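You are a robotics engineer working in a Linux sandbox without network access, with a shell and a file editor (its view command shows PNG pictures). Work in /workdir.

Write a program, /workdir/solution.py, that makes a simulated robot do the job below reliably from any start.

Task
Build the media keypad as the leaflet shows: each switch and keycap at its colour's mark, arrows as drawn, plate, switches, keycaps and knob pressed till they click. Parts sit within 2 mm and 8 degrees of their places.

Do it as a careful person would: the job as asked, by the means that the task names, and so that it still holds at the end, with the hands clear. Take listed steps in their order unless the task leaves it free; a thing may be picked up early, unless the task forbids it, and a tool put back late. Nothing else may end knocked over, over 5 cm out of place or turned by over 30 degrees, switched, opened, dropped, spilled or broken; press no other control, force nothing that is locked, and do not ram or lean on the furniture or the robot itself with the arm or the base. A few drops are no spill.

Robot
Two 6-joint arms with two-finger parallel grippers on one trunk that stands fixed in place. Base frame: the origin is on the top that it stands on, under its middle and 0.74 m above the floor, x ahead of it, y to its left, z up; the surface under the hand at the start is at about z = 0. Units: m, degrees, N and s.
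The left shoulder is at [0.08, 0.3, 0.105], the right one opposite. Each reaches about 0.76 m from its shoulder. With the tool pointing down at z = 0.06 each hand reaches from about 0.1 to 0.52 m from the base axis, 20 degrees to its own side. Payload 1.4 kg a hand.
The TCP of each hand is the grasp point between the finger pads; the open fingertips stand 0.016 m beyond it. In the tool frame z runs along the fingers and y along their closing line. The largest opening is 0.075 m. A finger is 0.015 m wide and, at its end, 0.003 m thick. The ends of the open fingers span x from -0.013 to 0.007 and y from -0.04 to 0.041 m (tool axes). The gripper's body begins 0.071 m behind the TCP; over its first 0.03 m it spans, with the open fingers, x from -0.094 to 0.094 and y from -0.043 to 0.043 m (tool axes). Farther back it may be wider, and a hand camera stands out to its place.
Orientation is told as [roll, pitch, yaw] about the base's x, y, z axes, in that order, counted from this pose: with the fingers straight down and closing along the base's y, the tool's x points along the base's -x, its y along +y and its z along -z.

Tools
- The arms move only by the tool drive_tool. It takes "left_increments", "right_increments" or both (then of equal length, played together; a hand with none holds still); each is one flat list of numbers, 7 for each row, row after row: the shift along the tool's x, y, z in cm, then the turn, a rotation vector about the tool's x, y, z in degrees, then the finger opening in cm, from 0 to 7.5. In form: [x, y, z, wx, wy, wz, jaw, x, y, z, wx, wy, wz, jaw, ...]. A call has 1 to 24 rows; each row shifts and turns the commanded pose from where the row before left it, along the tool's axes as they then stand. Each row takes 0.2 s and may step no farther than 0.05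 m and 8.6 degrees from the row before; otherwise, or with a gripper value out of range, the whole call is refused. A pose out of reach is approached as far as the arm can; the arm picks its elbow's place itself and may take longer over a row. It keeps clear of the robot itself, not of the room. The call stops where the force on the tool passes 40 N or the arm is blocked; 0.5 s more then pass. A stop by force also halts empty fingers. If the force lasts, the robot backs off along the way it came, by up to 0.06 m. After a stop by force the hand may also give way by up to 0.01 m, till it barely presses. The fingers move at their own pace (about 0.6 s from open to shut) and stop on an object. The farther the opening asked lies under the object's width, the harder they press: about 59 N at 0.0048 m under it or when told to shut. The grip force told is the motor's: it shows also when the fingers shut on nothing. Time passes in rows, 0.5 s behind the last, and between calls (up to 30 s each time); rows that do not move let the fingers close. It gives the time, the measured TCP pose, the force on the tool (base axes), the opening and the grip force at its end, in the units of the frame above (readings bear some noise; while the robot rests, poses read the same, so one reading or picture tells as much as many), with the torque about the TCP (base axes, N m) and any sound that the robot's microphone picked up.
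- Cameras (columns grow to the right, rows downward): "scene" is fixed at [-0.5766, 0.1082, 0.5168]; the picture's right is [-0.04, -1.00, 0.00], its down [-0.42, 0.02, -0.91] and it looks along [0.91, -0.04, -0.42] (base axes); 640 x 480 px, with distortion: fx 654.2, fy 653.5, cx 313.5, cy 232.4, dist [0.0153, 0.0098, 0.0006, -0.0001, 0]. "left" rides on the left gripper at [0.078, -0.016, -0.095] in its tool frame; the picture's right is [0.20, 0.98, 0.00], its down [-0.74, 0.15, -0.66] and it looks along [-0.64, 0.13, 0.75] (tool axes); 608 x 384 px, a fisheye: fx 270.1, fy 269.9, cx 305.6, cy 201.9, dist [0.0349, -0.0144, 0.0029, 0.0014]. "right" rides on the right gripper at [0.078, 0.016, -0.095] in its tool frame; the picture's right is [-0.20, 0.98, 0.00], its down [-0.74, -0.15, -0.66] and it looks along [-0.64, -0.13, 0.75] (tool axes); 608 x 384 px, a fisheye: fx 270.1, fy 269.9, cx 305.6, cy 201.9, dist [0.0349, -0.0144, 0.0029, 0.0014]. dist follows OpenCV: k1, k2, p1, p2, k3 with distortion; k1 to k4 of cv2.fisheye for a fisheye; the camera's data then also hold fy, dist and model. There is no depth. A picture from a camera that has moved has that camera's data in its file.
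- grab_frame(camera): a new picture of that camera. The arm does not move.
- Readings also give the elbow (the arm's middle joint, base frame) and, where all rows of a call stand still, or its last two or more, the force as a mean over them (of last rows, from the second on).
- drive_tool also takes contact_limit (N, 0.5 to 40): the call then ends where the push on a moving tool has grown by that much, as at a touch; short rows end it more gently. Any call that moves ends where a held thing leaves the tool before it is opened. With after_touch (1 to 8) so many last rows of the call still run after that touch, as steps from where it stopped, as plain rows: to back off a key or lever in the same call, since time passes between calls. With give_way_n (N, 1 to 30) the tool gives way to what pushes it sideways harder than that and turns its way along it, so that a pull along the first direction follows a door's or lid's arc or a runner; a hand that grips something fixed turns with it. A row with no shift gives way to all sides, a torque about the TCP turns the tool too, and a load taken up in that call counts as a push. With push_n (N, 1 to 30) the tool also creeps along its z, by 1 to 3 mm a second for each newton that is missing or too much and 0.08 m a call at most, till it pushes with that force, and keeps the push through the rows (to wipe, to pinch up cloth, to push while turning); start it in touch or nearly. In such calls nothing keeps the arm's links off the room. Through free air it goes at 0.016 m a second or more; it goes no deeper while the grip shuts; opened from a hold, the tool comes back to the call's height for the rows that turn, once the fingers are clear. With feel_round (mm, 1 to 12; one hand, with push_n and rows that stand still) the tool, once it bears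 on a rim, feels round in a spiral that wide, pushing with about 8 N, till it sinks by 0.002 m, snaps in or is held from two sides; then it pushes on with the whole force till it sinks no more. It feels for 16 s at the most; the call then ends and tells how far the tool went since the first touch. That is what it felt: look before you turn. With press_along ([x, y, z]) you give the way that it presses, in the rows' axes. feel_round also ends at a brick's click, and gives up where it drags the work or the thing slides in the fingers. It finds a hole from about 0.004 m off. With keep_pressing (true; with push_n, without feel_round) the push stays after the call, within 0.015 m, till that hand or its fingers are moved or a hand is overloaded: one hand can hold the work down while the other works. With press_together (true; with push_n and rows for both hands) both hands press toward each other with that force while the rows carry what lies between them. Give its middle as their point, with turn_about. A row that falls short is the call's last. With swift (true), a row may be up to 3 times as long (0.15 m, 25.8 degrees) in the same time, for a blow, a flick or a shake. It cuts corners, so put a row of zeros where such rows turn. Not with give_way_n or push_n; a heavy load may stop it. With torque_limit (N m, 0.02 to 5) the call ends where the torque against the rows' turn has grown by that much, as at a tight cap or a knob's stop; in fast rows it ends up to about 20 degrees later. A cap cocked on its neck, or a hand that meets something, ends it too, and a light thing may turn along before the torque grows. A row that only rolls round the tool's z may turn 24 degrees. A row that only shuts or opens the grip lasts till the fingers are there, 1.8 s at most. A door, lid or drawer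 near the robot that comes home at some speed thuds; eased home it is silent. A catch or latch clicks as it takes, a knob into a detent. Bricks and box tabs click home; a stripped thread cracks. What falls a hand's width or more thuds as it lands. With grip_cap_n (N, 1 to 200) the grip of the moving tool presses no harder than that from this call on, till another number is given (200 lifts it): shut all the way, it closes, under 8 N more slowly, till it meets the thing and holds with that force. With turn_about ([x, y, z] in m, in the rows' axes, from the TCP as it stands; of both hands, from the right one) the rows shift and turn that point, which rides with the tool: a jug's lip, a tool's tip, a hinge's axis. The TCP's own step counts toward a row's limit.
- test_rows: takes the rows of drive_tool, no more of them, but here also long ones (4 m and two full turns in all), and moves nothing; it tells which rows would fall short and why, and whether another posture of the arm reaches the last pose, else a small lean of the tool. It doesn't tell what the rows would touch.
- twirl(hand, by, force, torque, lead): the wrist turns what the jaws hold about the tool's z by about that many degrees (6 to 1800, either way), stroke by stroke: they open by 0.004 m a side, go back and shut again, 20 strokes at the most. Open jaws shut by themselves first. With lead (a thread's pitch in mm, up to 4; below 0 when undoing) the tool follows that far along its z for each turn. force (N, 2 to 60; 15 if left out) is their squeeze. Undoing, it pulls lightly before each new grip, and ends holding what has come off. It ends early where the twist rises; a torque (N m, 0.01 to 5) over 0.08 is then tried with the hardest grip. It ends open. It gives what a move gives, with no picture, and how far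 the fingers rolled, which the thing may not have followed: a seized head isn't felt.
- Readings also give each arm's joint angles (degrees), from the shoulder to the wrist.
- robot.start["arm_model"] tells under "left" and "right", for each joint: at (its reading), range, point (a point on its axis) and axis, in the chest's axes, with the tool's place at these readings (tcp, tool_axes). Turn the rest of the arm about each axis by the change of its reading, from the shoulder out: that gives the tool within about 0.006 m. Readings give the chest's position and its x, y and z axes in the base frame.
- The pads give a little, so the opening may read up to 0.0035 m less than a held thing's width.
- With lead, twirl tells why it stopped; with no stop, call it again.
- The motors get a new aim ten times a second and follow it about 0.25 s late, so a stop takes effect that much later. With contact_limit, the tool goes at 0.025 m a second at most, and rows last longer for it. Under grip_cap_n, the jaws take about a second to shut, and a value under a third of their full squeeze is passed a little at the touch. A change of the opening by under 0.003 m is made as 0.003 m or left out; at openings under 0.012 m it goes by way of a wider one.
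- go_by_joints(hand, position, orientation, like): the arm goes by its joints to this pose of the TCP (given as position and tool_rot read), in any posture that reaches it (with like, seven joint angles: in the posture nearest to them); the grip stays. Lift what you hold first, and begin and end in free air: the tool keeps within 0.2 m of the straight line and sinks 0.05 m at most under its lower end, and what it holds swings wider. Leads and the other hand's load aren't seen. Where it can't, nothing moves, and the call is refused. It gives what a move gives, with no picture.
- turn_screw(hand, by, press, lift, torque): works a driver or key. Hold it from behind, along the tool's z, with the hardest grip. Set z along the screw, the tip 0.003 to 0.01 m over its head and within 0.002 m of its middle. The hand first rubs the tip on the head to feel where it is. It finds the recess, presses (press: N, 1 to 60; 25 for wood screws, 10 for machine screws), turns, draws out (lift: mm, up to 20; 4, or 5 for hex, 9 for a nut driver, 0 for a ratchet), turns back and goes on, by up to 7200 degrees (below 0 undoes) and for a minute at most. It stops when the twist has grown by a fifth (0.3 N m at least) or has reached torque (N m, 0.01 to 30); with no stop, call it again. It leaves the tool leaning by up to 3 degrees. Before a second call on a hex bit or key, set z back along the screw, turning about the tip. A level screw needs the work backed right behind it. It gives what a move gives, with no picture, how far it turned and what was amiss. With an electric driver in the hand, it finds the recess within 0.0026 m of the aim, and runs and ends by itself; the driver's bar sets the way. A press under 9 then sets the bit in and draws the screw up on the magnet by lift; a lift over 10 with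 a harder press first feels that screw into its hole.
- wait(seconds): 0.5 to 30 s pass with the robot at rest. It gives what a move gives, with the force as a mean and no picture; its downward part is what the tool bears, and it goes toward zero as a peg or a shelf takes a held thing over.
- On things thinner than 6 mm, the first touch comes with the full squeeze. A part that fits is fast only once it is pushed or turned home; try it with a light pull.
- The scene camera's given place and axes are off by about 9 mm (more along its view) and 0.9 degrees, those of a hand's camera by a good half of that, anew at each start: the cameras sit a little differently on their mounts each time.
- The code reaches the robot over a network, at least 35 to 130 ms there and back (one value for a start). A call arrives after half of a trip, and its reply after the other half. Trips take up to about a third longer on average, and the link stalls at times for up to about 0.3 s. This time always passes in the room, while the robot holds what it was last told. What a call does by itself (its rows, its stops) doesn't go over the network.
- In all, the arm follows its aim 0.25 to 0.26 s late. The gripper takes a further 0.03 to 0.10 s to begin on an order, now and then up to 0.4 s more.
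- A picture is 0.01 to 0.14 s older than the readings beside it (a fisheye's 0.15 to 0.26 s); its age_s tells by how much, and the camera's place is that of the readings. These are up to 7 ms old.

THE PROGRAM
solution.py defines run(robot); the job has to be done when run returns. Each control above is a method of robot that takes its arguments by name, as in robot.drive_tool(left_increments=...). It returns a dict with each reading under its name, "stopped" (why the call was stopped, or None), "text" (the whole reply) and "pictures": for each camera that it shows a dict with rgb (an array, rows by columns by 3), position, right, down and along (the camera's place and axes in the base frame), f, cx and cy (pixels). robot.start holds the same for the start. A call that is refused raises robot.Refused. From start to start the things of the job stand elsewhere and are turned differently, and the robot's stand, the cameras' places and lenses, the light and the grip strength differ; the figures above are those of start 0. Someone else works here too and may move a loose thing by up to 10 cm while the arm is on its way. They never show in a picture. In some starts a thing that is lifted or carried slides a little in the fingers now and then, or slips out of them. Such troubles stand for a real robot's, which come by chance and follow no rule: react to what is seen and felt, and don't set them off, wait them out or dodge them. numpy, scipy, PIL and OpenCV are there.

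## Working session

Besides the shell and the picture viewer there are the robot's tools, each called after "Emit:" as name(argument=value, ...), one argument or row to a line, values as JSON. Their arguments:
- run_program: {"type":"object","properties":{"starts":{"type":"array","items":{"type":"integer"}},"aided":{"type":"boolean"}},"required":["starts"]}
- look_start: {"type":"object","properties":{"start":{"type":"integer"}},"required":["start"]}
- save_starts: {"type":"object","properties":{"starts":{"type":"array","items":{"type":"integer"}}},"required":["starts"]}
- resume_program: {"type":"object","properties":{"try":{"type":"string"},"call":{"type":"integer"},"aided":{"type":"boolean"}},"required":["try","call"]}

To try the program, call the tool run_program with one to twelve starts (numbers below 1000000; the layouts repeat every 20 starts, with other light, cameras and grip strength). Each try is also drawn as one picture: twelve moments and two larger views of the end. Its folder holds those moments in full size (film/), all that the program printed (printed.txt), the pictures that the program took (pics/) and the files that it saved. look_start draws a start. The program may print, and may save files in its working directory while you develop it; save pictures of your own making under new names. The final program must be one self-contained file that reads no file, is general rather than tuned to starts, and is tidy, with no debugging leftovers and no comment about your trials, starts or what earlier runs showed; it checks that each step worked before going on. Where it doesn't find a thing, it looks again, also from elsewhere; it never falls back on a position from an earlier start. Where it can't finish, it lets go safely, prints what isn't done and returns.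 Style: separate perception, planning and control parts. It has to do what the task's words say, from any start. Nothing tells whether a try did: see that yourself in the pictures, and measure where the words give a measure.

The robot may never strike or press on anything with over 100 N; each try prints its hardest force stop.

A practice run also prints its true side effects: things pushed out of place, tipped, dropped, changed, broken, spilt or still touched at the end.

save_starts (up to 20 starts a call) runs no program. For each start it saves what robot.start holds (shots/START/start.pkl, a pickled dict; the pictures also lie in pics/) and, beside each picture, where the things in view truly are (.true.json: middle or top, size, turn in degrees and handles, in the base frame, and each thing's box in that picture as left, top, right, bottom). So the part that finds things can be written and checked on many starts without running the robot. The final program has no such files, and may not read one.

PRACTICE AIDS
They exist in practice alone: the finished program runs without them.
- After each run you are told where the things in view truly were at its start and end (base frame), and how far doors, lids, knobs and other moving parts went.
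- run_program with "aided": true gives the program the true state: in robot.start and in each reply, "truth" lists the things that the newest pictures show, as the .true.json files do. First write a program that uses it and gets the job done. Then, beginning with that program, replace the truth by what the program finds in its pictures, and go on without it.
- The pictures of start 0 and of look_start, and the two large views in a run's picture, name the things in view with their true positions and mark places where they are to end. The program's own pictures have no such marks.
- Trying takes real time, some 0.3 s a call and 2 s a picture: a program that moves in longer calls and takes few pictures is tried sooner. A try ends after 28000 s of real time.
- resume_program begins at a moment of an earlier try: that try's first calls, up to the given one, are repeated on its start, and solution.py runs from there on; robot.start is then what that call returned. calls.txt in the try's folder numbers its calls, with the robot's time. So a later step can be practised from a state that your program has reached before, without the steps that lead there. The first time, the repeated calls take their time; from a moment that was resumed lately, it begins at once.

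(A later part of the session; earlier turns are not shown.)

```bash
cd /workdir; ls; ls src dev runs | head -120; wc -l src/* dev/*.py; cat src/a_geometry.py src/b_shapes.py
```

```text
dev
pics
runs
shots
solution.py
src
start0
truth.py
v
dev:
G.pkl
again.py
base0.py
base1.py
build.py
c1.py
c2.py
c3.py
c4.py
cal.pkl
crop.py
dbg.py
e1.py
e10.py
e2.py
e3.py
e4.py
e5.py
e6.py
e7.py
e8.py
e9.py
f1.py
f2.py
f3.py
f4.py
f5.py
f6.py
f7.py
fing.pkl
fing_fit.pkl
fing_fit2.pkl
fit0.py
g1.py
geo.py
hooks.py
k1.py
kin.py
load.py
m1.pkl
m1.py
m2.py
mech.py
mont.py
obs.pkl
parse.py
plot.py
replay.py
t1.py
t2.py
t3.py
t4.py
t5.py
t6.py
t7.py
t8.py
tune.py
vw.py

runs:
002_start14
003_start14
004_start10
004_start14
004_start5
005_start14
006_start13
006_start18
007_start14
008_start10
008_start18
008_start7
009_start21
009_start23
009_start25
009_start28
009_start33
009_start34
010_start10
010_start4
011_start10
011_start4
012_start27
012_start4
013_start12
013_start4
014_start4
015_start10
015_start14
015_start8

src:
a_geometry.py
b_shapes.py
c_view.py
d_belief.py
e_sight.py
h_control.py
   167 src/a_geometry.py
   144 src/b_shapes.py
   208 src/c_view.py
   200 src/d_belief.py
    56 src/e_sight.py
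   114 src/h_control.py
    38 dev/again.py
    41 dev/base0.py
    39 dev/base1.py
     5 dev/build.py
    19 dev/c1.py
    21 dev/c2.py
    28 dev/c3.py
    41 dev/c4.py
     8 dev/crop.py
    23 dev/dbg.py
    31 dev/e1.py
    16 dev/e10.py
    28 dev/e2.py
    27 dev/e3.py
    34 dev/e4.py
    30 dev/e5.py
    36 dev/e6.py
     6 dev/e7.py
     5 dev/e8.py
    10 dev/e9.py
    13 dev/f1.py
    22 dev/f2.py
    14 dev/f3.py
    11 dev/f4.py
    14 dev/f5.py
    60 dev/f6.py
    60 dev/f7.py
    73 dev/fit0.py
    13 dev/g1.py
    46 dev/geo.py
    47 dev/hooks.py
    11 dev/k1.py
    36 dev/kin.py
     3 dev/load.py
    14 dev/m1.py
    47 dev/m2.py
   109 dev/mech.py
    15 dev/mont.py
    12 dev/parse.py
     8 dev/plot.py
    58 dev/replay.py
     8 dev/t1.py
     7 dev/t2.py
    10 dev/t3.py
    11 dev/t4.py
    18 dev/t5.py
     5 dev/t6.py
    15 dev/t7.py
    14 dev/t8.py
    49 dev/tune.py
    11 dev/vw.py
  2209 total
"""Builds the media keypad: board, plate, five switches, five keycaps and the knob.

Lengths are in mm and angles in degrees unless said otherwise. A pose is a 4x4 matrix.
A twist is a shift and a rotation vector (rad) about a frame's own origin, in its parent's axes.
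"""
import itertools

import cv2
import numpy as np
from scipy.linalg import block_diag
from scipy.spatial import ConvexHull
from scipy.spatial.transform import Rotation

# ======================================================================================
# Geometry
# ======================================================================================

DEG = np.pi / 180
X, Y, Z = np.eye(3)


def spin(vector):
    """Rotation matrix of a rotation vector (rad)."""
    return cv2.Rodrigues(np.array(vector, float))[0]


def spin_about(axis, angles):
    """Rotation matrices about the axis of that number, for one angle (rad) or a stack of them."""
    cross = np.cross(np.eye(3), np.eye(3)[axis])
    angles = np.asarray(angles)[..., None, None]
    return np.eye(3) + np.sin(angles) * cross + (1 - np.cos(angles)) * cross @ cross


def spin_vector(rotation):
    return Rotation.from_matrix(rotation).as_rotvec()


def pose(position=(0, 0, 0), rotation=None):
    matrix = np.eye(4)
    matrix[:3, 3] = position
    if rotation is not None:
        matrix[:3, :3] = rotation
    return matrix


def turn(axis, degrees):
    return pose(rotation=spin(axis * degrees * DEG))


def shift(x=0.0, y=0.0, z=0.0):
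    return pose((x, y, z))


def inverse(frame):
    return pose(-frame[:3, :3].T @ frame[:3, 3], frame[:3, :3].T)


def apply(frame, points):
    """Points in the parent of one frame, or of each of a stack of frames."""
    if frame.ndim == 2:
        return np.asarray(points, float) @ frame[:3, :3].T + frame[:3, 3]
    return points @ frame[:, :3, :3].transpose(0, 2, 1) + frame[:, None, :3, 3]


def moved(frame, twist):
    return pose(frame[:3, 3] + twist[:3], spin(twist[3:]) @ frame[:3, :3])


def twist_between(start, end):
    return np.r_[end[:3, 3] - start[:3, 3], spin_vector(end[:3, :3] @ start[:3, :3].T)]


def gap(start, end):
    """Distance and angle between two poses."""
    twist = twist_between(start, end)
    return np.linalg.norm(twist[:3]), np.linalg.norm(twist[3:]) / DEG


def carried_twist(lever):
    """Matrix that takes a body's twist to the twist of a frame at that lever from its origin."""
    matrix = np.eye(6)
    matrix[:3, 3:] = np.cross(np.eye(3), lever).T
    return matrix


def twist_axes(rotation):
    return np.kron(np.eye(2), rotation)


def unit(vectors):
    return vectors / (np.linalg.norm(vectors, axis=-1, keepdims=True) + 1e-12)


def spread(shifts, turns):
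    """Covariance of a twist from its standard deviations in mm and degrees."""
    return np.diag(np.r_[np.ones(3) * shifts, np.ones(3) * turns * DEG] ** 2)


class Solid:
    """A convex body of one tone, with convex holes through it. With no step its edges are not looked for."""

    def __init__(self, tone, vertices, holes=(), step=1.5):
        self.tone = tone
        self.vertices = np.array(vertices, float)
        self.holes = [Solid(tone, hole, step=min(step, 2.5)) for hole in holes]
        self.centre = self.vertices.mean(0)
        self.radius = np.linalg.norm(self.vertices - self.centre, axis=1).max()
        hull = ConvexHull(self.vertices)
        self.planes = hull.equations[np.unique(hull.equations.round(4), axis=0, return_index=True)[1]]
        edges = [np.delete(hull.simplices[face], corner)
                 for face, neighbours in enumerate(hull.neighbors)
                 for corner, other in enumerate(neighbours)
                 if other > face and hull.equations[face, :3] @ hull.equations[other, :3] < 0.9999]
        self.samples = self._sample(np.array(edges), step)

    def _sample(self, edges, step):
        """Points along the edges, as the edge's two vertices, the share of the way and the count."""
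        lengths = np.linalg.norm(self.vertices[edges[:, 1]] - self.vertices[edges[:, 0]], axis=1)
        counts = (np.maximum(1, np.round(lengths / (step or 1))) * (lengths > 0.3) * bool(step)).astype(int)
        shares = np.array([(k + 0.5) / n for n in counts for k in range(n)])
        return (*np.repeat(edges, counts, axis=0).T, shares, np.repeat(counts, counts))

    def edge_points(self):
        """Points on all edges, and the piece of edge that each stands for."""
        first, second, shares, counts = self.samples
        along = self.vertices[second] - self.vertices[first]
        own = (self.vertices[first] + shares[:, None] * along, along / counts[:, None])
        return [np.vstack(part) for part in zip(own, *(hole.edge_points() for hole in self.holes))]

    def _span(self, eye, rays):
        slope = rays @ self.planes[:, :3].T
        slope[slope == 0] = 1e-12
        reach = -(self.planes[:, :3] @ eye + self.planes[:, 3]) / slope
        return np.where(slope < 0, reach, 0).max(1), np.where(slope > 0, reach, np.inf).min(1)

    def depth(self, eye, rays):
        """How far each ray goes till it meets the solid; infinite where it misses."""
        depth = np.full(len(rays), np.inf)
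        offset = self.centre - eye
        near = np.flatnonzero(offset @ offset - (rays @ offset) ** 2 < self.radius ** 2)
        if len(near):
            enter, leave = self._span(eye, rays[near])
            for hole in self.holes:
                start, end = hole._span(eye, rays[near])
                enter = np.where((start <= enter + 1e-4) & (enter < end), end + 1e-4, enter)
            depth[near] = np.where(enter < leave, enter, np.inf)
        return depth


def ring(radius, z, x=0.0, y=0.0, sides=16):
    angles = np.arange(sides) * 2 * np.pi / sides
    radius = radius / np.cos(np.pi / sides) ** (2 / 3)
    return np.c_[x + radius * np.cos(angles), y + radius * np.sin(angles), np.full(sides, z)]


def rectangle(half_x, half_y, z, x=0.0, y=0.0, corner=0.0):
    """Outline of a level rectangle with rounded corners."""
    angles = np.array([0, 45, 90]) * DEG if corner else np.zeros(1)
    quarter = np.c_[half_x + corner * (np.cos(angles) - 1), half_y + corner * (np.sin(angles) - 1)]
    outline = np.vstack([quarter * signs for signs in itertools.product((1, -1), repeat=2)])
    return np.c_[outline + (x, y), np.full(len(outline), z)]


def prism(outline, height):
    return np.vstack([outline, outline + height * Z])


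# ======================================================================================
# The parts and the robot, as known beforehand
# ======================================================================================
# The keypad's x points toward the knob and the colour marks lie at -y. Each part's origin
# is the middle of its lowest face when it stands as it will in the keypad.

COLOURS = ("red", "yellow", "green", "blue", "purple")
KEY_X = dict(zip(COLOURS, (-64, -41, -18, 5, 28)))
KNOB_X = 58
PINS = ((-81, 15), (-81, -15), (81, 0))
G = dict(cl=87.4, cw=22.6, cb=3, ct=12, cr=15.3, nr=3.7, nz=15.4, pr=2.2, pz=21.8, ptr=0.8, pt=24, rl=72, ry=15.6, rw=3.5, cc=1.5, bl=88, bw=23.95, bt=1.4, bc=3, bh=2.88, bk=2.27, eh=6, ez=6.6, sr=3, sz=19, pth=5.1, win0=7.3, mz=0.03, pl=89, pw=26, pc=3.5, win=7.17, ph=2.92, mw=6.96, mh=2.95, my=-19, n0=34, n1=46, ny=15, por=1.9, poz=3, lo0=6.6, lo1=6.97, loc=0.94, fz=7.56, fl=7.68, fc=0, ft=1.09, h0=7.66, h1=6.58, hc=1.84, hz=13.95, st=2.63, stc=0, stz=17.98, k0=9.03, k1=7.71, kc0=2.23, kc1=1.95, kz=10.93, dot=3.1, sq=2.85, t0=-2.18, t1=3.28, th=4.25, d0=-4.04, d1=-0.29, d2=0.23, d3=4.04, dh=2.88, kr=10.66, kh=14.9, kt=10.4, kth=14.4)


def bore(radius, height, x, y=0):
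    return prism(ring(radius, 0, x, y, 12), height)


def case_shape():
    solids = [Solid("black", prism(rectangle(G['cl'], G['cw'], G['cb'], corner=G['cc']), G['ct'] - G['cb']), step=4)]
    solids += [Solid("black", prism(rectangle(G['rl'], G['rw'], G['ct'], y=y), G['cr'] - G['ct']), step=8) for y in (-G['ry'], G['ry'])]
    solids.append(Solid("black", prism(rectangle(88, 23.5, 0), 4), step=None))
    for x, y in PINS:
        solids.append(Solid("brass", prism(ring(G['nr'], G['ct'], x, y, 12), G['nz'] - G['ct'])))
        solids.append(Solid("brass", np.vstack([ring(G['pr'], G['nz'], x, y, 12), ring(G['pr'], G['pz'], x, y, 12), ring(G['ptr'], G['pt'], x, y, 12)])))
    return solids


def board_shape():
    holes = [bore(G['bh'], G['bt'], *pin) for pin in PINS] + [bore(G['bk'], G['bt'], x) for x in KEY_X.values()]
    return [Solid("board", prism(rectangle(G['bl'], G['bw'], 0, corner=G['bc']), G['bt']), holes, step=4),
            Solid("steel", prism(rectangle(G['eh'], G['eh'], G['bt'], KNOB_X), G['ez'] - G['bt']), step=None),
            Solid("steel", prism(ring(G['sr'], G['ez'], KNOB_X, 0, 12), G['sz'] - G['ez'])),
            Solid("steel", prism(rectangle(4.5, 3.7, G['bt'], 40, 20.5), 3.2), step=None)]


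def plate_shape():
    low = 5 - G['pth']
    holes = [prism(ring(G['ph'], low, *pin, 12), G['pth']) for pin in PINS]
    holes += [np.vstack([rectangle(G['win0'], G['win0'], low, x), rectangle(G['win'], G['win'], 5, x)]) for x in (*KEY_X.values(), KNOB_X)]
    holes.append(prism(rectangle((G['n1'] - G['n0']) / 2, 6, low, (G['n1'] + G['n0']) / 2, G['ny'] + 6), G['pth']))
    marks = [Solid(colour, prism(rectangle(G['mw'], G['mh'], 5, x, G['my']), G['mz']), step=3) for colour, x in KEY_X.items()]
    return [Solid("white", prism(rectangle(G['pl'], G['pw'], low, corner=G['pc']), G['pth']), holes, step=4), *marks]


def taper(low_half, low_z, high_half, high_z, corner):
    return np.vstack([rectangle(low_half, low_half, low_z, corner=corner), rectangle(high_half, high_half, high_z, corner=corner)])


def switch_shape(colour):
    return [Solid("black", prism(ring(G['por'], 0, sides=8), G['poz'])),
            Solid("black", taper(G['lo0'], G['poz'], G['lo1'], G['fz'], G['loc'])),
            Solid(colour, taper(G['fl'], G['fz'], G['fl'], G['fz'] + G['ft'], G['fc'])),
            Solid(colour, taper(G['h0'], G['fz'] + G['ft'], G['h1'], G['hz'], G['hc'])),
            Solid("white", taper(G['st'], G['hz'], G['st'], G['stz'], G['stc']), step=1.2)]


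def keycap_shape(colour):
    top = G['kz']

    def arrow(back, tip, half):
        return np.array([(back, -half, top), (back, half, top), (tip, 0, top)])

    double = [arrow(G['d0'], G['d1'], G['dh']), arrow(G['d2'], G['d3'], G['dh'])]
    signs = {"red": [ring(G['dot'], top, sides=12)], "yellow": [part * (-1, 1, 1) for part in double],
             "green": [arrow(G['t0'], G['t1'], G['th'])], "blue": double, "purple": [rectangle(G['sq'], G['sq'], top)]}
    body = np.vstack([rectangle(G['k0'], G['k0'], 0, corner=G['kc0']), rectangle(G['k1'], G['k1'], top, corner=G['kc1'])])
    return [Solid(colour, body), *(Solid("white", prism(sign, 0.05), step=1.2) for sign in signs[colour])]


def knob_shape():
    return [Solid("black", np.vstack([ring(G['kr'], 0, sides=24), ring(G['kr'], G['kth'], sides=24), ring(G['kt'], G['kh'], sides=24)]), step=2.5)]


# One finger in the tool's frame, with its pad at y = 0: its cross sections from tip to root.
TIP_X, TIP_Z = 1.5, 15.5
FINGER = ([(6.9, 0, TIP_Z), (6.9, 2.8, TIP_Z), (-3.9, 0, TIP_Z), (-3.9, 2.8, TIP_Z), (-15.7, 0, 2.6)],
          [(7.05, 0.86, -11.7), (7.05, 7.5, -11.7), (-28.7, 0.86, -11.7), (-28.7, 4, -11.7)],
          [(7, 3.4, -53.9), (7, 25.2, -53.9), (-66.3, 3.4, -53.9), (-66.3, 8, -53.9)],
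          [(7, 4.4, -78.4), (7, 25, -78.4), (-86, 4.4, -78.4), (-86, 12, -78.4)])


def fingers_shape(opening):
    return [Solid("finger", (np.array(low + high) + opening / 2 * Y) * (1, side, 1), step=3)
            for side in (1, -1) for low, high in zip(FINGER, FINGER[1:])]


class Chain:
    """The links of one arm: swivel, shoulder, elbow, wrist pitch, wrist yaw and roll."""

    LOW = np.array([-148, -88, 2, -88, 2, -118.0])
    HIGH = np.array([173, 118, 175, 88, 178, 118.0])
    SHOULDER = np.array([20, 0, 105.0])
    UPPER, FORE, BEND, WRIST = 264.0, 252.25, 13.77, 74.5
    TOOL = np.array([44, 0, 165.9])

    def __init__(self, side):
        self.sign = 1 if side == "right" else -1
        self.foot = np.array([60, -self.sign * 300.0, 0])

    def tool(self, joints):
        """The tool's pose for one set of joint angles or a stack of them."""
        swivel, shoulder, elbow, pitch, yaw, roll = np.moveaxis(joints, -1, 0) * DEG
        slopes = (shoulder, shoulder + elbow - self.BEND * DEG, shoulder + elbow + pitch)
        links = tuple(zip((self.UPPER, self.FORE, self.WRIST), slopes))
        out = self.SHOULDER[0] + sum(length * np.sin(slope) for length, slope in links)
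        up = self.SHOULDER[2] + sum(length * np.cos(slope) for length, slope in links)
        wrist = self.foot + np.stack([out * np.cos(swivel), self.sign * out * np.sin(swivel), up], -1)
        axes = (spin_about(2, self.sign * swivel) @ spin_about(1, slopes[2])
                @ spin_about(0, self.sign * (yaw - np.pi / 2)) @ spin_about(2, self.sign * roll))
        tools = np.tile(np.eye(4), (*np.shape(swivel), 1, 1))
        tools[..., :3, :3], tools[..., :3, 3] = axes, wrist + axes @ self.TOOL
        return tools

    def slopes(self, joints, point=(0, 0, 0)):
        """Twist of a point of the tool per degree of each joint."""
        here, *nudged = self.tool(np.vstack([joints, joints + 0.01 * np.eye(6)])) @ pose(point)
        return np.array([twist_between(here, there) for there in nudged]).T / 0.01

    def joints(self, tools):
        """Joint angles for one tool pose or a stack of them; NaN where out of reach."""
        axes = tools[..., :3, :3]
        wrist = tools[..., :3, 3] - axes @ self.TOOL - self.foot
        swivel = np.arctan2(wrist[..., 1], wrist[..., 0])
        cos, sin = np.cos(swivel)[..., None], np.sin(swivel)[..., None]
        ahead = cos * axes[..., 0, :] + sin * axes[..., 1, :]
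        aside = cos * axes[..., 1, :] - sin * axes[..., 0, :]
        slope = np.arctan2(ahead[..., 2], axes[..., 2, 2]) % (2 * np.pi)
        out = np.hypot(wrist[..., 0], wrist[..., 1]) - self.SHOULDER[0] - self.WRIST * np.sin(slope)
        up = wrist[..., 2] - self.SHOULDER[2] - self.WRIST * np.cos(slope)
        fold = (out ** 2 + up ** 2 - self.UPPER ** 2 - self.FORE ** 2) / (2 * self.UPPER * self.FORE)
        fold = np.arccos(np.where(np.abs(fold) < 1, fold, np.nan))
        shoulder = np.arctan2(out, up) - np.arctan2(self.FORE * np.sin(fold), self.UPPER + self.FORE * np.cos(fold))
        elbow = fold + self.BEND * DEG
        yaw = np.pi / 2 - self.sign * np.arcsin(aside[..., 2].clip(-1, 1))
        roll = self.sign * np.arctan2(aside[..., 0], aside[..., 1])
        return np.stack([self.sign * swivel, shoulder, elbow, slope - shoulder - elbow, yaw, roll], -1) / DEG

    def margin(self, tools):
        """Degrees left to the nearest joint limit or to a stretched elbow."""
        joints = self.joints(tools)
        low = np.maximum(self.LOW, (-180, -180, self.BEND + 12, -180, 0, -180))
        return np.nan_to_num(np.minimum(joints - low, self.HIGH - joints).min(-1), nan=-90)
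```

```bash
cd /workdir; cat src/c_view.py src/d_belief.py
```

```text
# ======================================================================================
# Perception: pictures and the fitting of shapes to them
# ======================================================================================

HUES = {"red": (1.0, 0.16, 0.14), "yellow": (1.0, 0.72, 0.05), "green": (0.2, 1.0, 0.35),
        "blue": (0.15, 0.42, 1.0), "purple": (0.6, 0.22, 1.0), "board": (0.2, 1.0, 0.45),
        "brass": (1.0, 0.7, 0.1)}
CHROMA = {tone: unit(np.array(rgb) - np.mean(rgb)) for tone, rgb in HUES.items()}
TONES = [*HUES, "white", "black", "steel", "finger", None]
NOTHING = TONES.index(None)


def contrast(inner, outer):
    """Weights on red, green and blue that give more on the inner tone than on the outer one."""
    grey = np.full(3, 0.58)
    if inner in CHROMA or outer in CHROMA:
        weights = CHROMA.get(inner, 0) - CHROMA.get(outer, 0)
        return unit(weights + 0.7 * grey * ((inner == "white") - (outer == "white")))
    rank = {"black": 0, "finger": 1, None: 2, "steel": 2, "white": 3}
    return grey * np.sign(rank[inner] - rank[outer])


CONTRAST = np.array([[contrast(inner, outer) for outer in TONES] for inner in TONES])


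class View:
    """A picture of a hand's fisheye camera, down to the row where the gripper's body begins."""

    def __init__(self, picture):
        self.rgb = picture["rgb"].astype(np.float32)
        self.focal = np.array([picture["f"], picture["fy"]])
        self.centre = np.array([picture["cx"], picture["cy"]])
        self.lens = np.r_[np.array(picture["dist"])[::-1], 1.0]
        self.size = np.array([self.rgb.shape[1], self.centre[1] + 0.38 * self.focal[1]])

    def project(self, points):
        radius = np.hypot(points[..., 0], points[..., 1]) + 1e-12
        angle = np.arctan2(radius, points[..., 2])
        scale = angle * np.polyval(self.lens, angle ** 2) / radius
        return points[..., :2] * scale[..., None] * self.focal + self.centre

    def rays(self, pixels):
        flat = (np.asarray(pixels, float) - self.centre) / self.focal
        bent = np.linalg.norm(flat, axis=-1, keepdims=True) + 1e-12
        angle = bent
        for _ in range(6):
            angle = bent / np.polyval(self.lens, angle ** 2)
        return np.concatenate([flat * np.sin(angle) / bent, np.cos(angle)], -1)

    def shows(self, pixels, margin=4):
        within = np.linalg.norm((pixels - self.centre) / self.focal, axis=-1) < 1.08
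        return within & ((pixels > margin) & (pixels < self.size - 1 - margin)).all(-1)

    def sample(self, pixels, image=None):
        pixels = pixels.astype(np.float32)
        image = self.rgb if image is None else image
        return cv2.remap(image, pixels[..., 0], pixels[..., 1], cv2.INTER_CUBIC)


def cast(scene, rays):
    """Follows rays from the camera into a scene of (solids, pose). Gives depth, tone and entry."""
    depth = np.full(len(rays), np.inf)
    tone = np.full(len(rays), NOTHING)
    entry = np.full(len(rays), -1)
    for index, (solids, frame) in enumerate(scene):
        eye, local = inverse(frame)[:3, 3], rays @ frame[:3, :3]
        for solid in solids:
            found = solid.depth(eye, local)
            nearer = found < depth
            depth[nearer], tone[nearer], entry[nearer] = found[nearer], TONES.index(solid.tone), index
    return depth, tone, entry


class Outline:
    """The points of a shape at which a picture should show a clean step from one tone to another."""

    CLEAR = 1.8

    def __init__(self, view, solids, frame, others=()):
        self.view = view
        parts = [solid.edge_points() for solid in solids]
        points, pieces = (np.vstack(part) for part in zip(*parts))
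        own = np.concatenate([np.full(len(p), TONES.index(s.tone)) for s, (p, _) in zip(solids, parts)])
        seen = apply(frame, points)
        across = unit(np.cross(seen, pieces @ frame[:3, :3].T))
        scene = [(solids, frame), *others]
        index = np.flatnonzero(view.shows(view.project(seen)))

        def tones(reach):
            return [cast(scene, unit(unit(seen[index]) + side * reach * across[index]))[1] for side in (-1, 1)]

        low, high = tones(2e-5)
        step = (low != high) & ((low == own[index]) | (high == own[index]))
        index, low, high = index[step], low[step], high[step]
        wide_low, wide_high = tones(self.CLEAR / view.focal[0])
        clean = (wide_low == low) & (wide_high == high) & CONTRAST[low, high].any(1)
        self.index, self.low, self.high = index[clean], low[clean], high[clean]
        self.points, self.pieces = points[self.index], pieces[self.index]
        self.weights = CONTRAST[self.high, self.low]

    def __len__(self):
        return len(self.points)

    def place(self, frame):
        """Pixels, their normals toward the second tone, lengths, and movement per twist of the shape."""
        seen = apply(frame, self.points)
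        pieces = self.pieces @ frame[:3, :3].T
        pixels = self.view.project(seen)
        slopes = np.stack([self.view.project(seen + 0.01 * axis) - pixels for axis in (X, Y, Z)], -1) / 0.01
        along = np.einsum("nij,nj->ni", slopes, pieces)
        normals = unit(along)[:, ::-1] * (-1, 1)
        pull = np.einsum("ni,nij->nj", normals, slopes)
        jacobian = np.c_[pull, np.cross(seen - frame[:3, 3], pull)]
        return pixels, normals, np.linalg.norm(along, axis=1), jacobian

    def across(self, pixels, normals, offsets):
        """Colours at these offsets along each normal."""
        line = pixels[:, None] + offsets[:, None] * normals[:, None]
        aside = 0.8 * normals[:, None, ::-1] * (-1, 1)
        return sum(self.view.sample(line + k * aside) for k in (-1, 0, 1)) / 3

    def adapt(self, pixels, normals):
        """Turns the weights toward the steps that the picture shows, since shadows drain colours.

        Gives the expected part of each step.
        """
        colours = self.across(pixels, normals, np.array([-2.2, -1.4, 1.4, 2.2]))
        steps = (colours[:, 2:] - colours[:, :2]).mean(1)
        usual = CONTRAST[self.high, self.low]
        expected = (steps * usual).sum(1)
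        self.weights = unit(steps + 3 * usual * expected.clip(0)[:, None])
        return expected

    def search(self, pixels, normals, reach):
        """Looks along each normal for the step. Gives its offset in pixels and its strength."""
        offsets = np.arange(-reach - 1.25, reach + 1.26, 0.25)
        profile = np.einsum("nsc,nc->ns", self.across(pixels, normals, offsets), self.weights)
        steps, offsets = profile[:, 6:] - profile[:, :-6], offsets[3:-3]
        before, here, after = steps[:, :-4], steps[:, 2:-2], steps[:, 4:]
        peaks = np.where((here >= before) & (here >= after), here, 0)
        best = np.argmax(np.sqrt(peaks.clip(0)) * np.exp(-0.5 * (offsets[2:-2] / (0.8 * reach)) ** 2), 1)
        before, here, after, strength = (a[np.arange(len(best)), best] for a in (before, here, after, peaks))
        fine = 0.25 * (after - before) / np.maximum(2 * here - before - after, 1e-6)
        return offsets[2:-2][best] + fine.clip(-0.5, 0.5), strength.clip(0)


class Fit:
    """A shape's pose in a camera's frame, fitted to the picture from a guess with a covariance."""

    def __init__(self, view, solids, guess, covariance, others=(), start=None, reaches=(4, 3, 2, 1.8, 1.5, 1.5)):
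        self.pose = guess if start is None else start
        self.information, self.gradient = np.zeros((6, 6)), np.zeros(6)
        self.support = self.likeness = self.length = 0.0
        prior = np.linalg.inv(covariance + spread(1e-3, 1e-3))
        for stage, reach in enumerate(reaches):
            if stage in (0, 2):
                self.outline = Outline(view, solids, self.pose, others)
            if len(self.outline) < 6:
                self.support = self.likeness = self.length = 0.0
                return
            self._step(reach, prior, twist_between(guess, self.pose))

    def _step(self, reach, prior, drift):
        pixels, normals, lengths, jacobian = self.outline.place(self.pose)
        lengths = lengths.clip(0, 5)
        if reach < 2:
            self.likeness = lengths[self.outline.adapt(pixels, normals) > 4].sum() / lengths.sum()
        offsets, strength = self.outline.search(pixels, normals, reach)
        trust = lengths / 3 / (0.15 ** 2 + (3.0 / (strength + 1e-3)) ** 2) * (strength > 5)
        twist = np.zeros(6)
        for scale in np.geomspace(reach, reach / 4, 5):
            weights = trust / (1 + ((offsets - jacobian @ twist) / scale) ** 2) ** 2 * min(1, 2.25 / reach ** 2)
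            self.information = jacobian.T @ (weights[:, None] * jacobian)
            twist = np.linalg.solve(self.information + prior, jacobian.T @ (weights * offsets) - prior @ drift)
        self.misses = offsets - jacobian @ twist
        self.gradient = jacobian.T @ (weights * self.misses)
        self.agrees = (np.abs(self.misses) < 0.7) & (strength > 6)
        self.length = lengths.sum()
        self.support = lengths[self.agrees].sum() / self.length
        self.pose = moved(self.pose, twist)


SCATTER = np.vstack([np.zeros(6), np.random.default_rng(0).standard_normal((1499, 6))])


def hunt(view, solids, guess, covariance, others=()):
    """Coarse to fine search for the pose, within a covariance, whose outline meets the most steps."""
    outline = Outline(view, solids, guess, others)
    if len(outline) < 6:
        return guess
    _, normals, _, jacobian = outline.place(guess)
    root = np.linalg.cholesky(covariance + spread(1e-3, 1e-3))
    width = np.sqrt(((jacobian @ root) ** 2).sum(1).mean())
    few = slice(None, None, 1 + len(outline) // 90)
    while width > 1.0:
        reach = max(1.2, 0.25 * width)
        image = cv2.GaussianBlur(view.rgb, (0, 0), 0.6 * reach)
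        twists = 1.3 * SCATTER @ root.T
        levers = outline.points[few] @ guess[:3, :3].T
        pixels = view.project(guess[:3, 3] + levers + twists[:, None, :3] + np.cross(twists[:, None, 3:], levers))
        across = reach * normals[few]
        steps = ((view.sample(pixels + across, image) - view.sample(pixels - across, image)) * outline.weights[few]).sum(-1)
        scores = (steps / (np.abs(steps) + 15) * view.shows(pixels)).mean(1) - 0.002 * (SCATTER ** 2).sum(1)
        guess = moved(guess, twists[scores.argmax()])
        root, width = 0.35 * root, 0.35 * width
    return guess


# ======================================================================================
# Perception: what is believed about the arms and the parts
# ======================================================================================

POINTING_DOWN = np.diag([-1.0, 1.0, -1.0])


def tool_pose(position, angles):
    return pose(position, Rotation.from_euler("xyz", angles, degrees=True).as_matrix() @ POINTING_DOWN)


def read_pose(reply, side):
    return tool_pose(np.array(reply[side + "_position"]) * 1000, reply[side + "_tool_rot"])


def read_joints(reply, side, chain):
    """The joint readings, sharpened by the pose reading since both are rounded."""
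    joints = np.delete(reply[side + "_joint angles"], 2)
    slopes, trust = chain.slopes(joints), np.linalg.inv(spread(0.06, 0.04))
    miss = twist_between(chain.tool(joints), read_pose(reply, side))
    return joints + np.linalg.solve(slopes.T @ trust @ slopes + np.eye(6) / 0.03 ** 2, slopes.T @ trust @ miss)


class Belief:
    """One Kalman filter over the arms' errors and the parts' poses. Each member owns a block of it."""

    def __init__(self):
        self.members = []
        self.covariance = np.zeros((0, 0))

    def join(self, member, covariance):
        size = len(self.covariance)
        member.block = np.arange(size, size + len(covariance))
        self.members.append(member)
        self.covariance = np.pad(self.covariance, (0, len(covariance)))
        self.loosen(member.block, covariance)

    def blank(self):
        return np.zeros((6, len(self.covariance)))

    def loosen(self, block, covariance):
        self.covariance[np.ix_(block, block)] += covariance

    def replace(self, block, jacobian, covariance):
        """Makes a block a linear function of the whole state, plus noise."""
        change = np.eye(len(self.covariance))
        change[block] = jacobian
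        self.covariance = change @ self.covariance @ change.T
        self.loosen(block, covariance)

    def doubt(self, jacobian):
        return jacobian @ self.covariance @ jacobian.T

    def learn(self, jacobian, information, gradient):
        """Takes in a measurement of jacobian @ state, given as information and information @ miss."""
        gain = self.covariance @ jacobian.T @ np.linalg.inv(np.eye(len(jacobian)) + information @ self.doubt(jacobian))
        change = gain @ gradient
        self.covariance = self.covariance - gain @ information @ jacobian @ self.covariance
        self.covariance = (self.covariance + self.covariance.T) / 2
        for member in self.members:
            member.correct(change[member.block])


class Hand:
    """Where a hand and its camera truly are, given what the motors read.

    Its state is an offset and a gain for each joint, the play of the swivel, the twist of the
    arm's foot, a wobble for what these leave unexplained near the present posture, and the
    camera's seat on the tool.
    """

    USUAL = np.array([0, 40, 90, 55, 90, 0.0])
    WOBBLE = spread(0.5, 0.15)
    PLAY = 0.15

    def __init__(self, belief, side, start):
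        self.belief, self.side, self.chain = belief, side, Chain(side)
        self.joints = read_joints(start, side, self.chain)
        self.opening = start[side + "_grip_width"] * 1000
        self.fingers = fingers_shape(self.opening)
        picture = start["pictures"][side]
        axes = Rotation.from_matrix(np.array([picture[key] for key in ("right", "down", "along")]).T)
        self.seat = inverse(read_pose(start, side)) @ pose(np.array(picture["position"]) * 1000, axes.as_matrix())
        self.errors = np.r_[np.zeros(12), self.PLAY, np.zeros(6)]
        self.wobble = np.zeros(6)
        self.slack = 0.0
        joint_doubt = np.diag(np.r_[1, 0.5, 0.5, 2, 2, 2, np.full(6, 0.004), 0.02] ** 2)
        belief.join(self, block_diag(joint_doubt, spread((7, 7, 3), 0.6), self.WOBBLE, spread(5, 0.35)))
        self.wobble_block, self.seat_block = self.block[19:25], self.block[25:]

    def correct(self, change):
        self.errors += change[:19]
        self.wobble += change[19:25]
        self.seat = moved(self.seat, change[25:])

    def read(self, reply):
        before, self.joints = self.joints, read_joints(reply, self.side, self.chain)
        opening = reply[self.side + "_grip_width"] * 1000
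        if abs(opening - self.opening) > 0.15:
            self.opening, self.fingers = opening, fingers_shape(opening)
        distance, angle = gap(self.chain.tool(before), self.chain.tool(self.joints))
        if distance > 0.25 or angle > 0.15:
            self.slack = np.clip(self.slack - (self.joints[0] - before[0]) / self.PLAY, -1, 1)
            keep = np.exp(-0.03 - distance / 200 - angle / 60)
            self.wobble *= keep
            fade = self.belief.blank()
            fade[:, self.wobble_block] = keep * np.eye(6)
            self.belief.replace(self.wobble_block, fade, (1 - keep ** 2) * self.WOBBLE)

    def _foot_error(self, errors):
        return moved(pose(self.chain.foot), errors[13:]) @ pose(-self.chain.foot)

    def _true_pose(self, joints, errors):
        joints = joints + errors[:6] + errors[6:12] * (joints - self.USUAL)
        joints[0] += errors[12] * self.slack
        return moved(self._foot_error(errors) @ self.chain.tool(joints), self.wobble)

    @property
    def pose(self):
        return self._true_pose(self.joints, self.errors)

    @property
    def camera(self):
        return self.pose @ self.seat

    def joints_for(self, tools):
        """What the joints should read for the tool to be truly at a pose."""
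        joints = self.chain.joints(inverse(self._foot_error(self.errors)) @ tools)
        return self.USUAL + (joints - self.errors[:6] - self.USUAL) / (1 + self.errors[6:12])

    def joints_near(self, tool, point, free=(0, 1, 2, 3, 4, 5)):
        """The same for a pose close by. With four free joints, only a point's place and the yaw are met."""
        joints, free = self.joints.copy(), list(free)
        rows = [0, 1, 2, 5] if len(free) == 4 else slice(None)
        for _ in range(3):
            miss = twist_between(self._true_pose(joints, self.errors) @ pose(point), tool @ pose(point))
            joints[free] += np.linalg.solve(self.chain.slopes(joints, point)[rows][:, free], miss[rows])
        return joints

    def jacobian(self):
        """The tool's twist per change of the state."""
        here, jacobian = self.pose, self.belief.blank()
        for index, nudge in zip(self.block, 1e-4 * np.eye(19)):
            jacobian[:, index] = twist_between(here, self._true_pose(self.joints, self.errors + nudge)) / 1e-4
        jacobian[:, self.wobble_block] = np.eye(6)
        return jacobian

    def riding(self, frame, block):
        """Pose and Jacobian in the room of a frame that rides on the tool."""
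        tool = self.pose
        jacobian = carried_twist(tool[:3, :3] @ frame[:3, 3]) @ self.jacobian()
        jacobian[:, block] = twist_axes(tool[:3, :3])
        return tool @ frame, jacobian


def relative(base, other):
    """Pose and Jacobian of one frame in another, from those of both in the room."""
    (base_pose, base_jacobian), (other_pose, other_jacobian) = base, other
    difference = other_jacobian - carried_twist(other_pose[:3, 3] - base_pose[:3, 3]) @ base_jacobian
    return inverse(base_pose) @ other_pose, twist_axes(base_pose[:3, :3].T) @ difference


class Part:
    """A part of the keypad. Its frame is told in the room, or in the tool of the hand that holds it."""

    def __init__(self, belief, name, solids):
        self.belief, self.name, self.solids = belief, name, solids
        self.frame = self.holder = None
        self.points = np.vstack([solid.vertices for solid in solids])
        self.radius = np.linalg.norm(self.points, axis=1).max()
        self.large = self.radius > 50
        belief.join(self, np.zeros((6, 6)))

    def correct(self, change):
        if self.frame is not None:
            self.frame = moved(self.frame, change)

    @property
    def pose(self):
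        return self.holder.pose @ self.frame if self.holder else self.frame

    def located(self):
        if self.holder:
            return self.holder.riding(self.frame, self.block)
        jacobian = self.belief.blank()
        jacobian[:, self.block] = np.eye(6)
        return self.frame, jacobian

    def put(self, frame, covariance):
        self.frame, self.holder = frame, None
        self.belief.replace(self.block, self.belief.blank(), covariance)

    def pass_to(self, hand, covariance):
        """Tells the part in another hand's frame, or in the room's."""
        place = self.located()
        self.frame, jacobian = relative((hand.pose, hand.jacobian()), place) if hand else place
        self.holder = hand
        self.belief.replace(self.block, jacobian, covariance)
```

```bash
cd /workdir; cat src/e_sight.py src/h_control.py
```

```text
# ======================================================================================
# Perception: following the parts from picture to picture
# ======================================================================================


class Tracker:
    """Fits the fingers and the known parts to each new picture and keeps the belief up to date."""

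    def __init__(self, belief, parts):
        self.belief, self.parts = belief, parts

    def known(self):
        return [part for part in self.parts if part.frame is not None]

    def _learn(self, fit, guess, jacobian, floor):
        soften = np.linalg.inv(np.eye(6) + fit.information @ floor)
        gradient = fit.gradient + fit.information @ twist_between(guess, fit.pose)
        self.belief.learn(jacobian, soften @ fit.information, soften @ gradient)

    def fit_fingers(self, hand, view):
        guess, jacobian = relative(hand.riding(hand.seat, hand.seat_block), (hand.pose, hand.jacobian()))
        doubt, floor = self.belief.doubt(jacobian), spread(0.1, 0.05)
        fit = Fit(view, hand.fingers, guess, doubt + floor, start=hunt(view, hand.fingers, guess, doubt))
        if fit.support > 0.6:
            self._learn(fit, guess, jacobian, floor)

    def surroundings(self, hand, part, place):
        """What may hide a part at that place or lie behind it, in the camera's frame."""
        to_camera = inverse(hand.camera)
        near = [other for other in self.known() if other is not part
                and np.linalg.norm(other.pose[:3, 3] - place[:3, 3]) < 25 + other.radius + part.radius]
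        return [(hand.fingers, inverse(hand.seat))] + [(other.solids, to_camera @ other.pose) for other in near]

    def follow(self, hand, view, part):
        """Fits one part near where it is believed to be. Gives None where too little of it would show."""
        guess, jacobian = relative(hand.riding(hand.seat, hand.seat_block), part.located())
        if np.linalg.norm(guess[:3, 3]) > (420 if part.large else 280):
            return None
        if not view.shows(view.project(guess[:3, 3]), -60 if part.large else 8):
            return None
        doubt, floor = self.belief.doubt(jacobian), spread(0.15, 0.1) if part.large else spread(0.3, 1)
        others = self.surroundings(hand, part, part.pose)
        fit = Fit(view, part.solids, guess, doubt + floor, others, hunt(view, part.solids, guess, doubt, others))
        if fit.length < (150 if part.large else 30):
            return None
        drift = twist_between(guess, fit.pose)
        surprise = drift @ np.linalg.solve(doubt + floor, drift)
        note_fit(hand, view, part, fit, surprise)
        if fit.support < 0.6 or surprise > 40:
            return False
        self._learn(fit, guess, jacobian, floor)
        return True

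    def look(self, arm, parts):
        view = arm.picture()
        return [self.follow(arm, view, part) for part in parts]
# ======================================================================================
# Control
# ======================================================================================


class Arm(Hand):
    """Moves one arm. Goals are true poses; the aim is what the joints were last told."""

    LAG = np.array([0.2, 0.7, 0.55, 0.3, 0.28, 0.3])
    STIFFNESS = np.array([80, 80, 80, 10, 10, 10]) * 1000 * DEG ** 2
    PULSE_START = np.array([0.3, 0.8, 0.7, 0.3, 0.3, 0.35])
    PULSE_GAIN = np.array([0.5, 0.6, 0.6, 0.45, 0.45, 0.45])
    SHOULDER, WRIST = [1], [3, 4, 5]

    def __init__(self, robot, belief, side):
        super().__init__(belief, side, robot.start)
        self.robot = robot
        self._aim_at(self.joints)
        self.jaws = 75.0
        self.reply = robot.start
        self.clicks = 0

    @property
    def force(self):
        return np.array(self.reply[self.side + "_contact_force"])

    def _take(self, reply):
        self.reply = reply
        self.read(reply)
        note_reply(self, reply)
        heard = " ".join(line for line in reply["text"].lower().splitlines() if line.startswith("heard"))
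        self.clicks += heard.count("snap") + heard.count("click")

    def _row(self, tool):
        """The next row toward a pose. The robot takes rows to two decimals, so the rest is carried on."""
        step = inverse(self.command) @ tool
        row = np.r_[step[:3, 3] / 10, spin_vector(step[:3, :3]) / DEG, self.jaws / 10].round(2)
        self.command = self.command @ pose(row[:3] * 10, spin(row[3:6] * DEG))
        return row

    def _aim_at(self, joints):
        self.aim, self.command = joints, self.chain.tool(joints)

    def drive(self, aims, step=40.0, **options):
        """Leads the aim through sets of joint angles, with a row or more for each. Tells whether all rows ran."""
        rows = []
        for aim in np.clip(aims, self.chain.LOW, self.chain.HIGH):
            way = self.chain.tool(np.linspace(self.aim, aim, 21))
            distance, angle = np.max([gap(*pair) for pair in zip(way, way[1:])], axis=0) * 20
            count = int(max(distance / step, angle / 7.5)) + 1
            rows += [self._row(tool) for tool in self.chain.tool(np.linspace(self.aim, aim, count + 1)[1:])]
            self.aim = aim
        for first in range(0, len(rows), 24):
            increments = {self.side + "_increments": np.ravel(rows[first:first + 24]).tolist()}
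            self._take(self.robot.drive_tool(**increments, **options))
            if self.reply["stopped"] or "out of reach" in self.reply["text"]:
                self._aim_at(self.joints)
                return False
        return True

    def run(self, path, **options):
        """Leads the joints through a path of readings, each aim ahead by what friction holds back."""
        lead, here, aims = self.aim - self.joints, self.joints, []
        for joints in path:
            way = joints - here
            lead = lead + np.clip(np.abs(way) / 0.3, 0, 1) * (self.LAG * np.sign(way) - lead)
            aims.append(joints + lead)
            here = joints
        return self.drive(aims, **options)

    def line(self, goal, step=8.0, **options):
        """Moves straight to a true pose."""
        start = self.pose
        twist = twist_between(start, goal)
        shares = np.linspace(0, 1, int(np.linalg.norm(twist[:3]) / step) + 2)[1:]
        return self.run([self.joints_near(moved(start, twist * share), np.zeros(3)) for share in shares], **options)

    def trim(self, wanted, tolerances, tries=8):
        """Brings joints within their tolerances by short pulses, which move a stuck joint by little."""
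        for _ in range(tries):
            miss = wanted - self.joints
            miss[np.abs(miss) < tolerances] = 0
            note('   trim', (wanted - self.joints)[tolerances < 9])
            if not miss.any():
                return True
            pulse = np.sign(miss) * self.PULSE_START + miss + miss.clip(-0.6, 0.6) * (1 / self.PULSE_GAIN - 1)
            self.drive([self.joints + pulse, self.joints + miss, self.joints + miss])
        return False

    def push(self, point, force, **options):
        """Presses with a point of the tool. Each joint is aimed ahead by what its share of the force bends it."""
        bend = self.chain.slopes(self.joints, point)[:3].T @ force / self.STIFFNESS
        return self.drive([self.joints + bend + self.LAG * np.tanh(bend)] * 2, step=12, **options)

    def relax(self):
        self.drive([self.joints], step=20)

    def align_aim(self, joints):
        """Tells the motors a pose outright, so that the aim is known again."""
        tool = self.chain.tool(np.clip(joints, self.chain.LOW, self.chain.HIGH))
        angles = Rotation.from_matrix(tool[:3, :3] @ POINTING_DOWN).as_euler("xyz", degrees=True).round()
        position = tool[:3, 3].round()
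        self._take(self.robot.go_by_joints(hand=self.side, position=(position / 1000).tolist(), orientation=angles.tolist()))
        self._aim_at(self.chain.joints(tool_pose(position, angles)))

    def set_jaws(self, opening, **options):
        self.jaws = float(np.clip(opening, 0, 75))
        self.drive([self.aim], **options)

    def picture(self):
        self.drive([self.aim])
        reply = self.robot.grab_frame(camera=self.side)
        note_picture(self, reply)
        return View(reply["pictures"][self.side])
```

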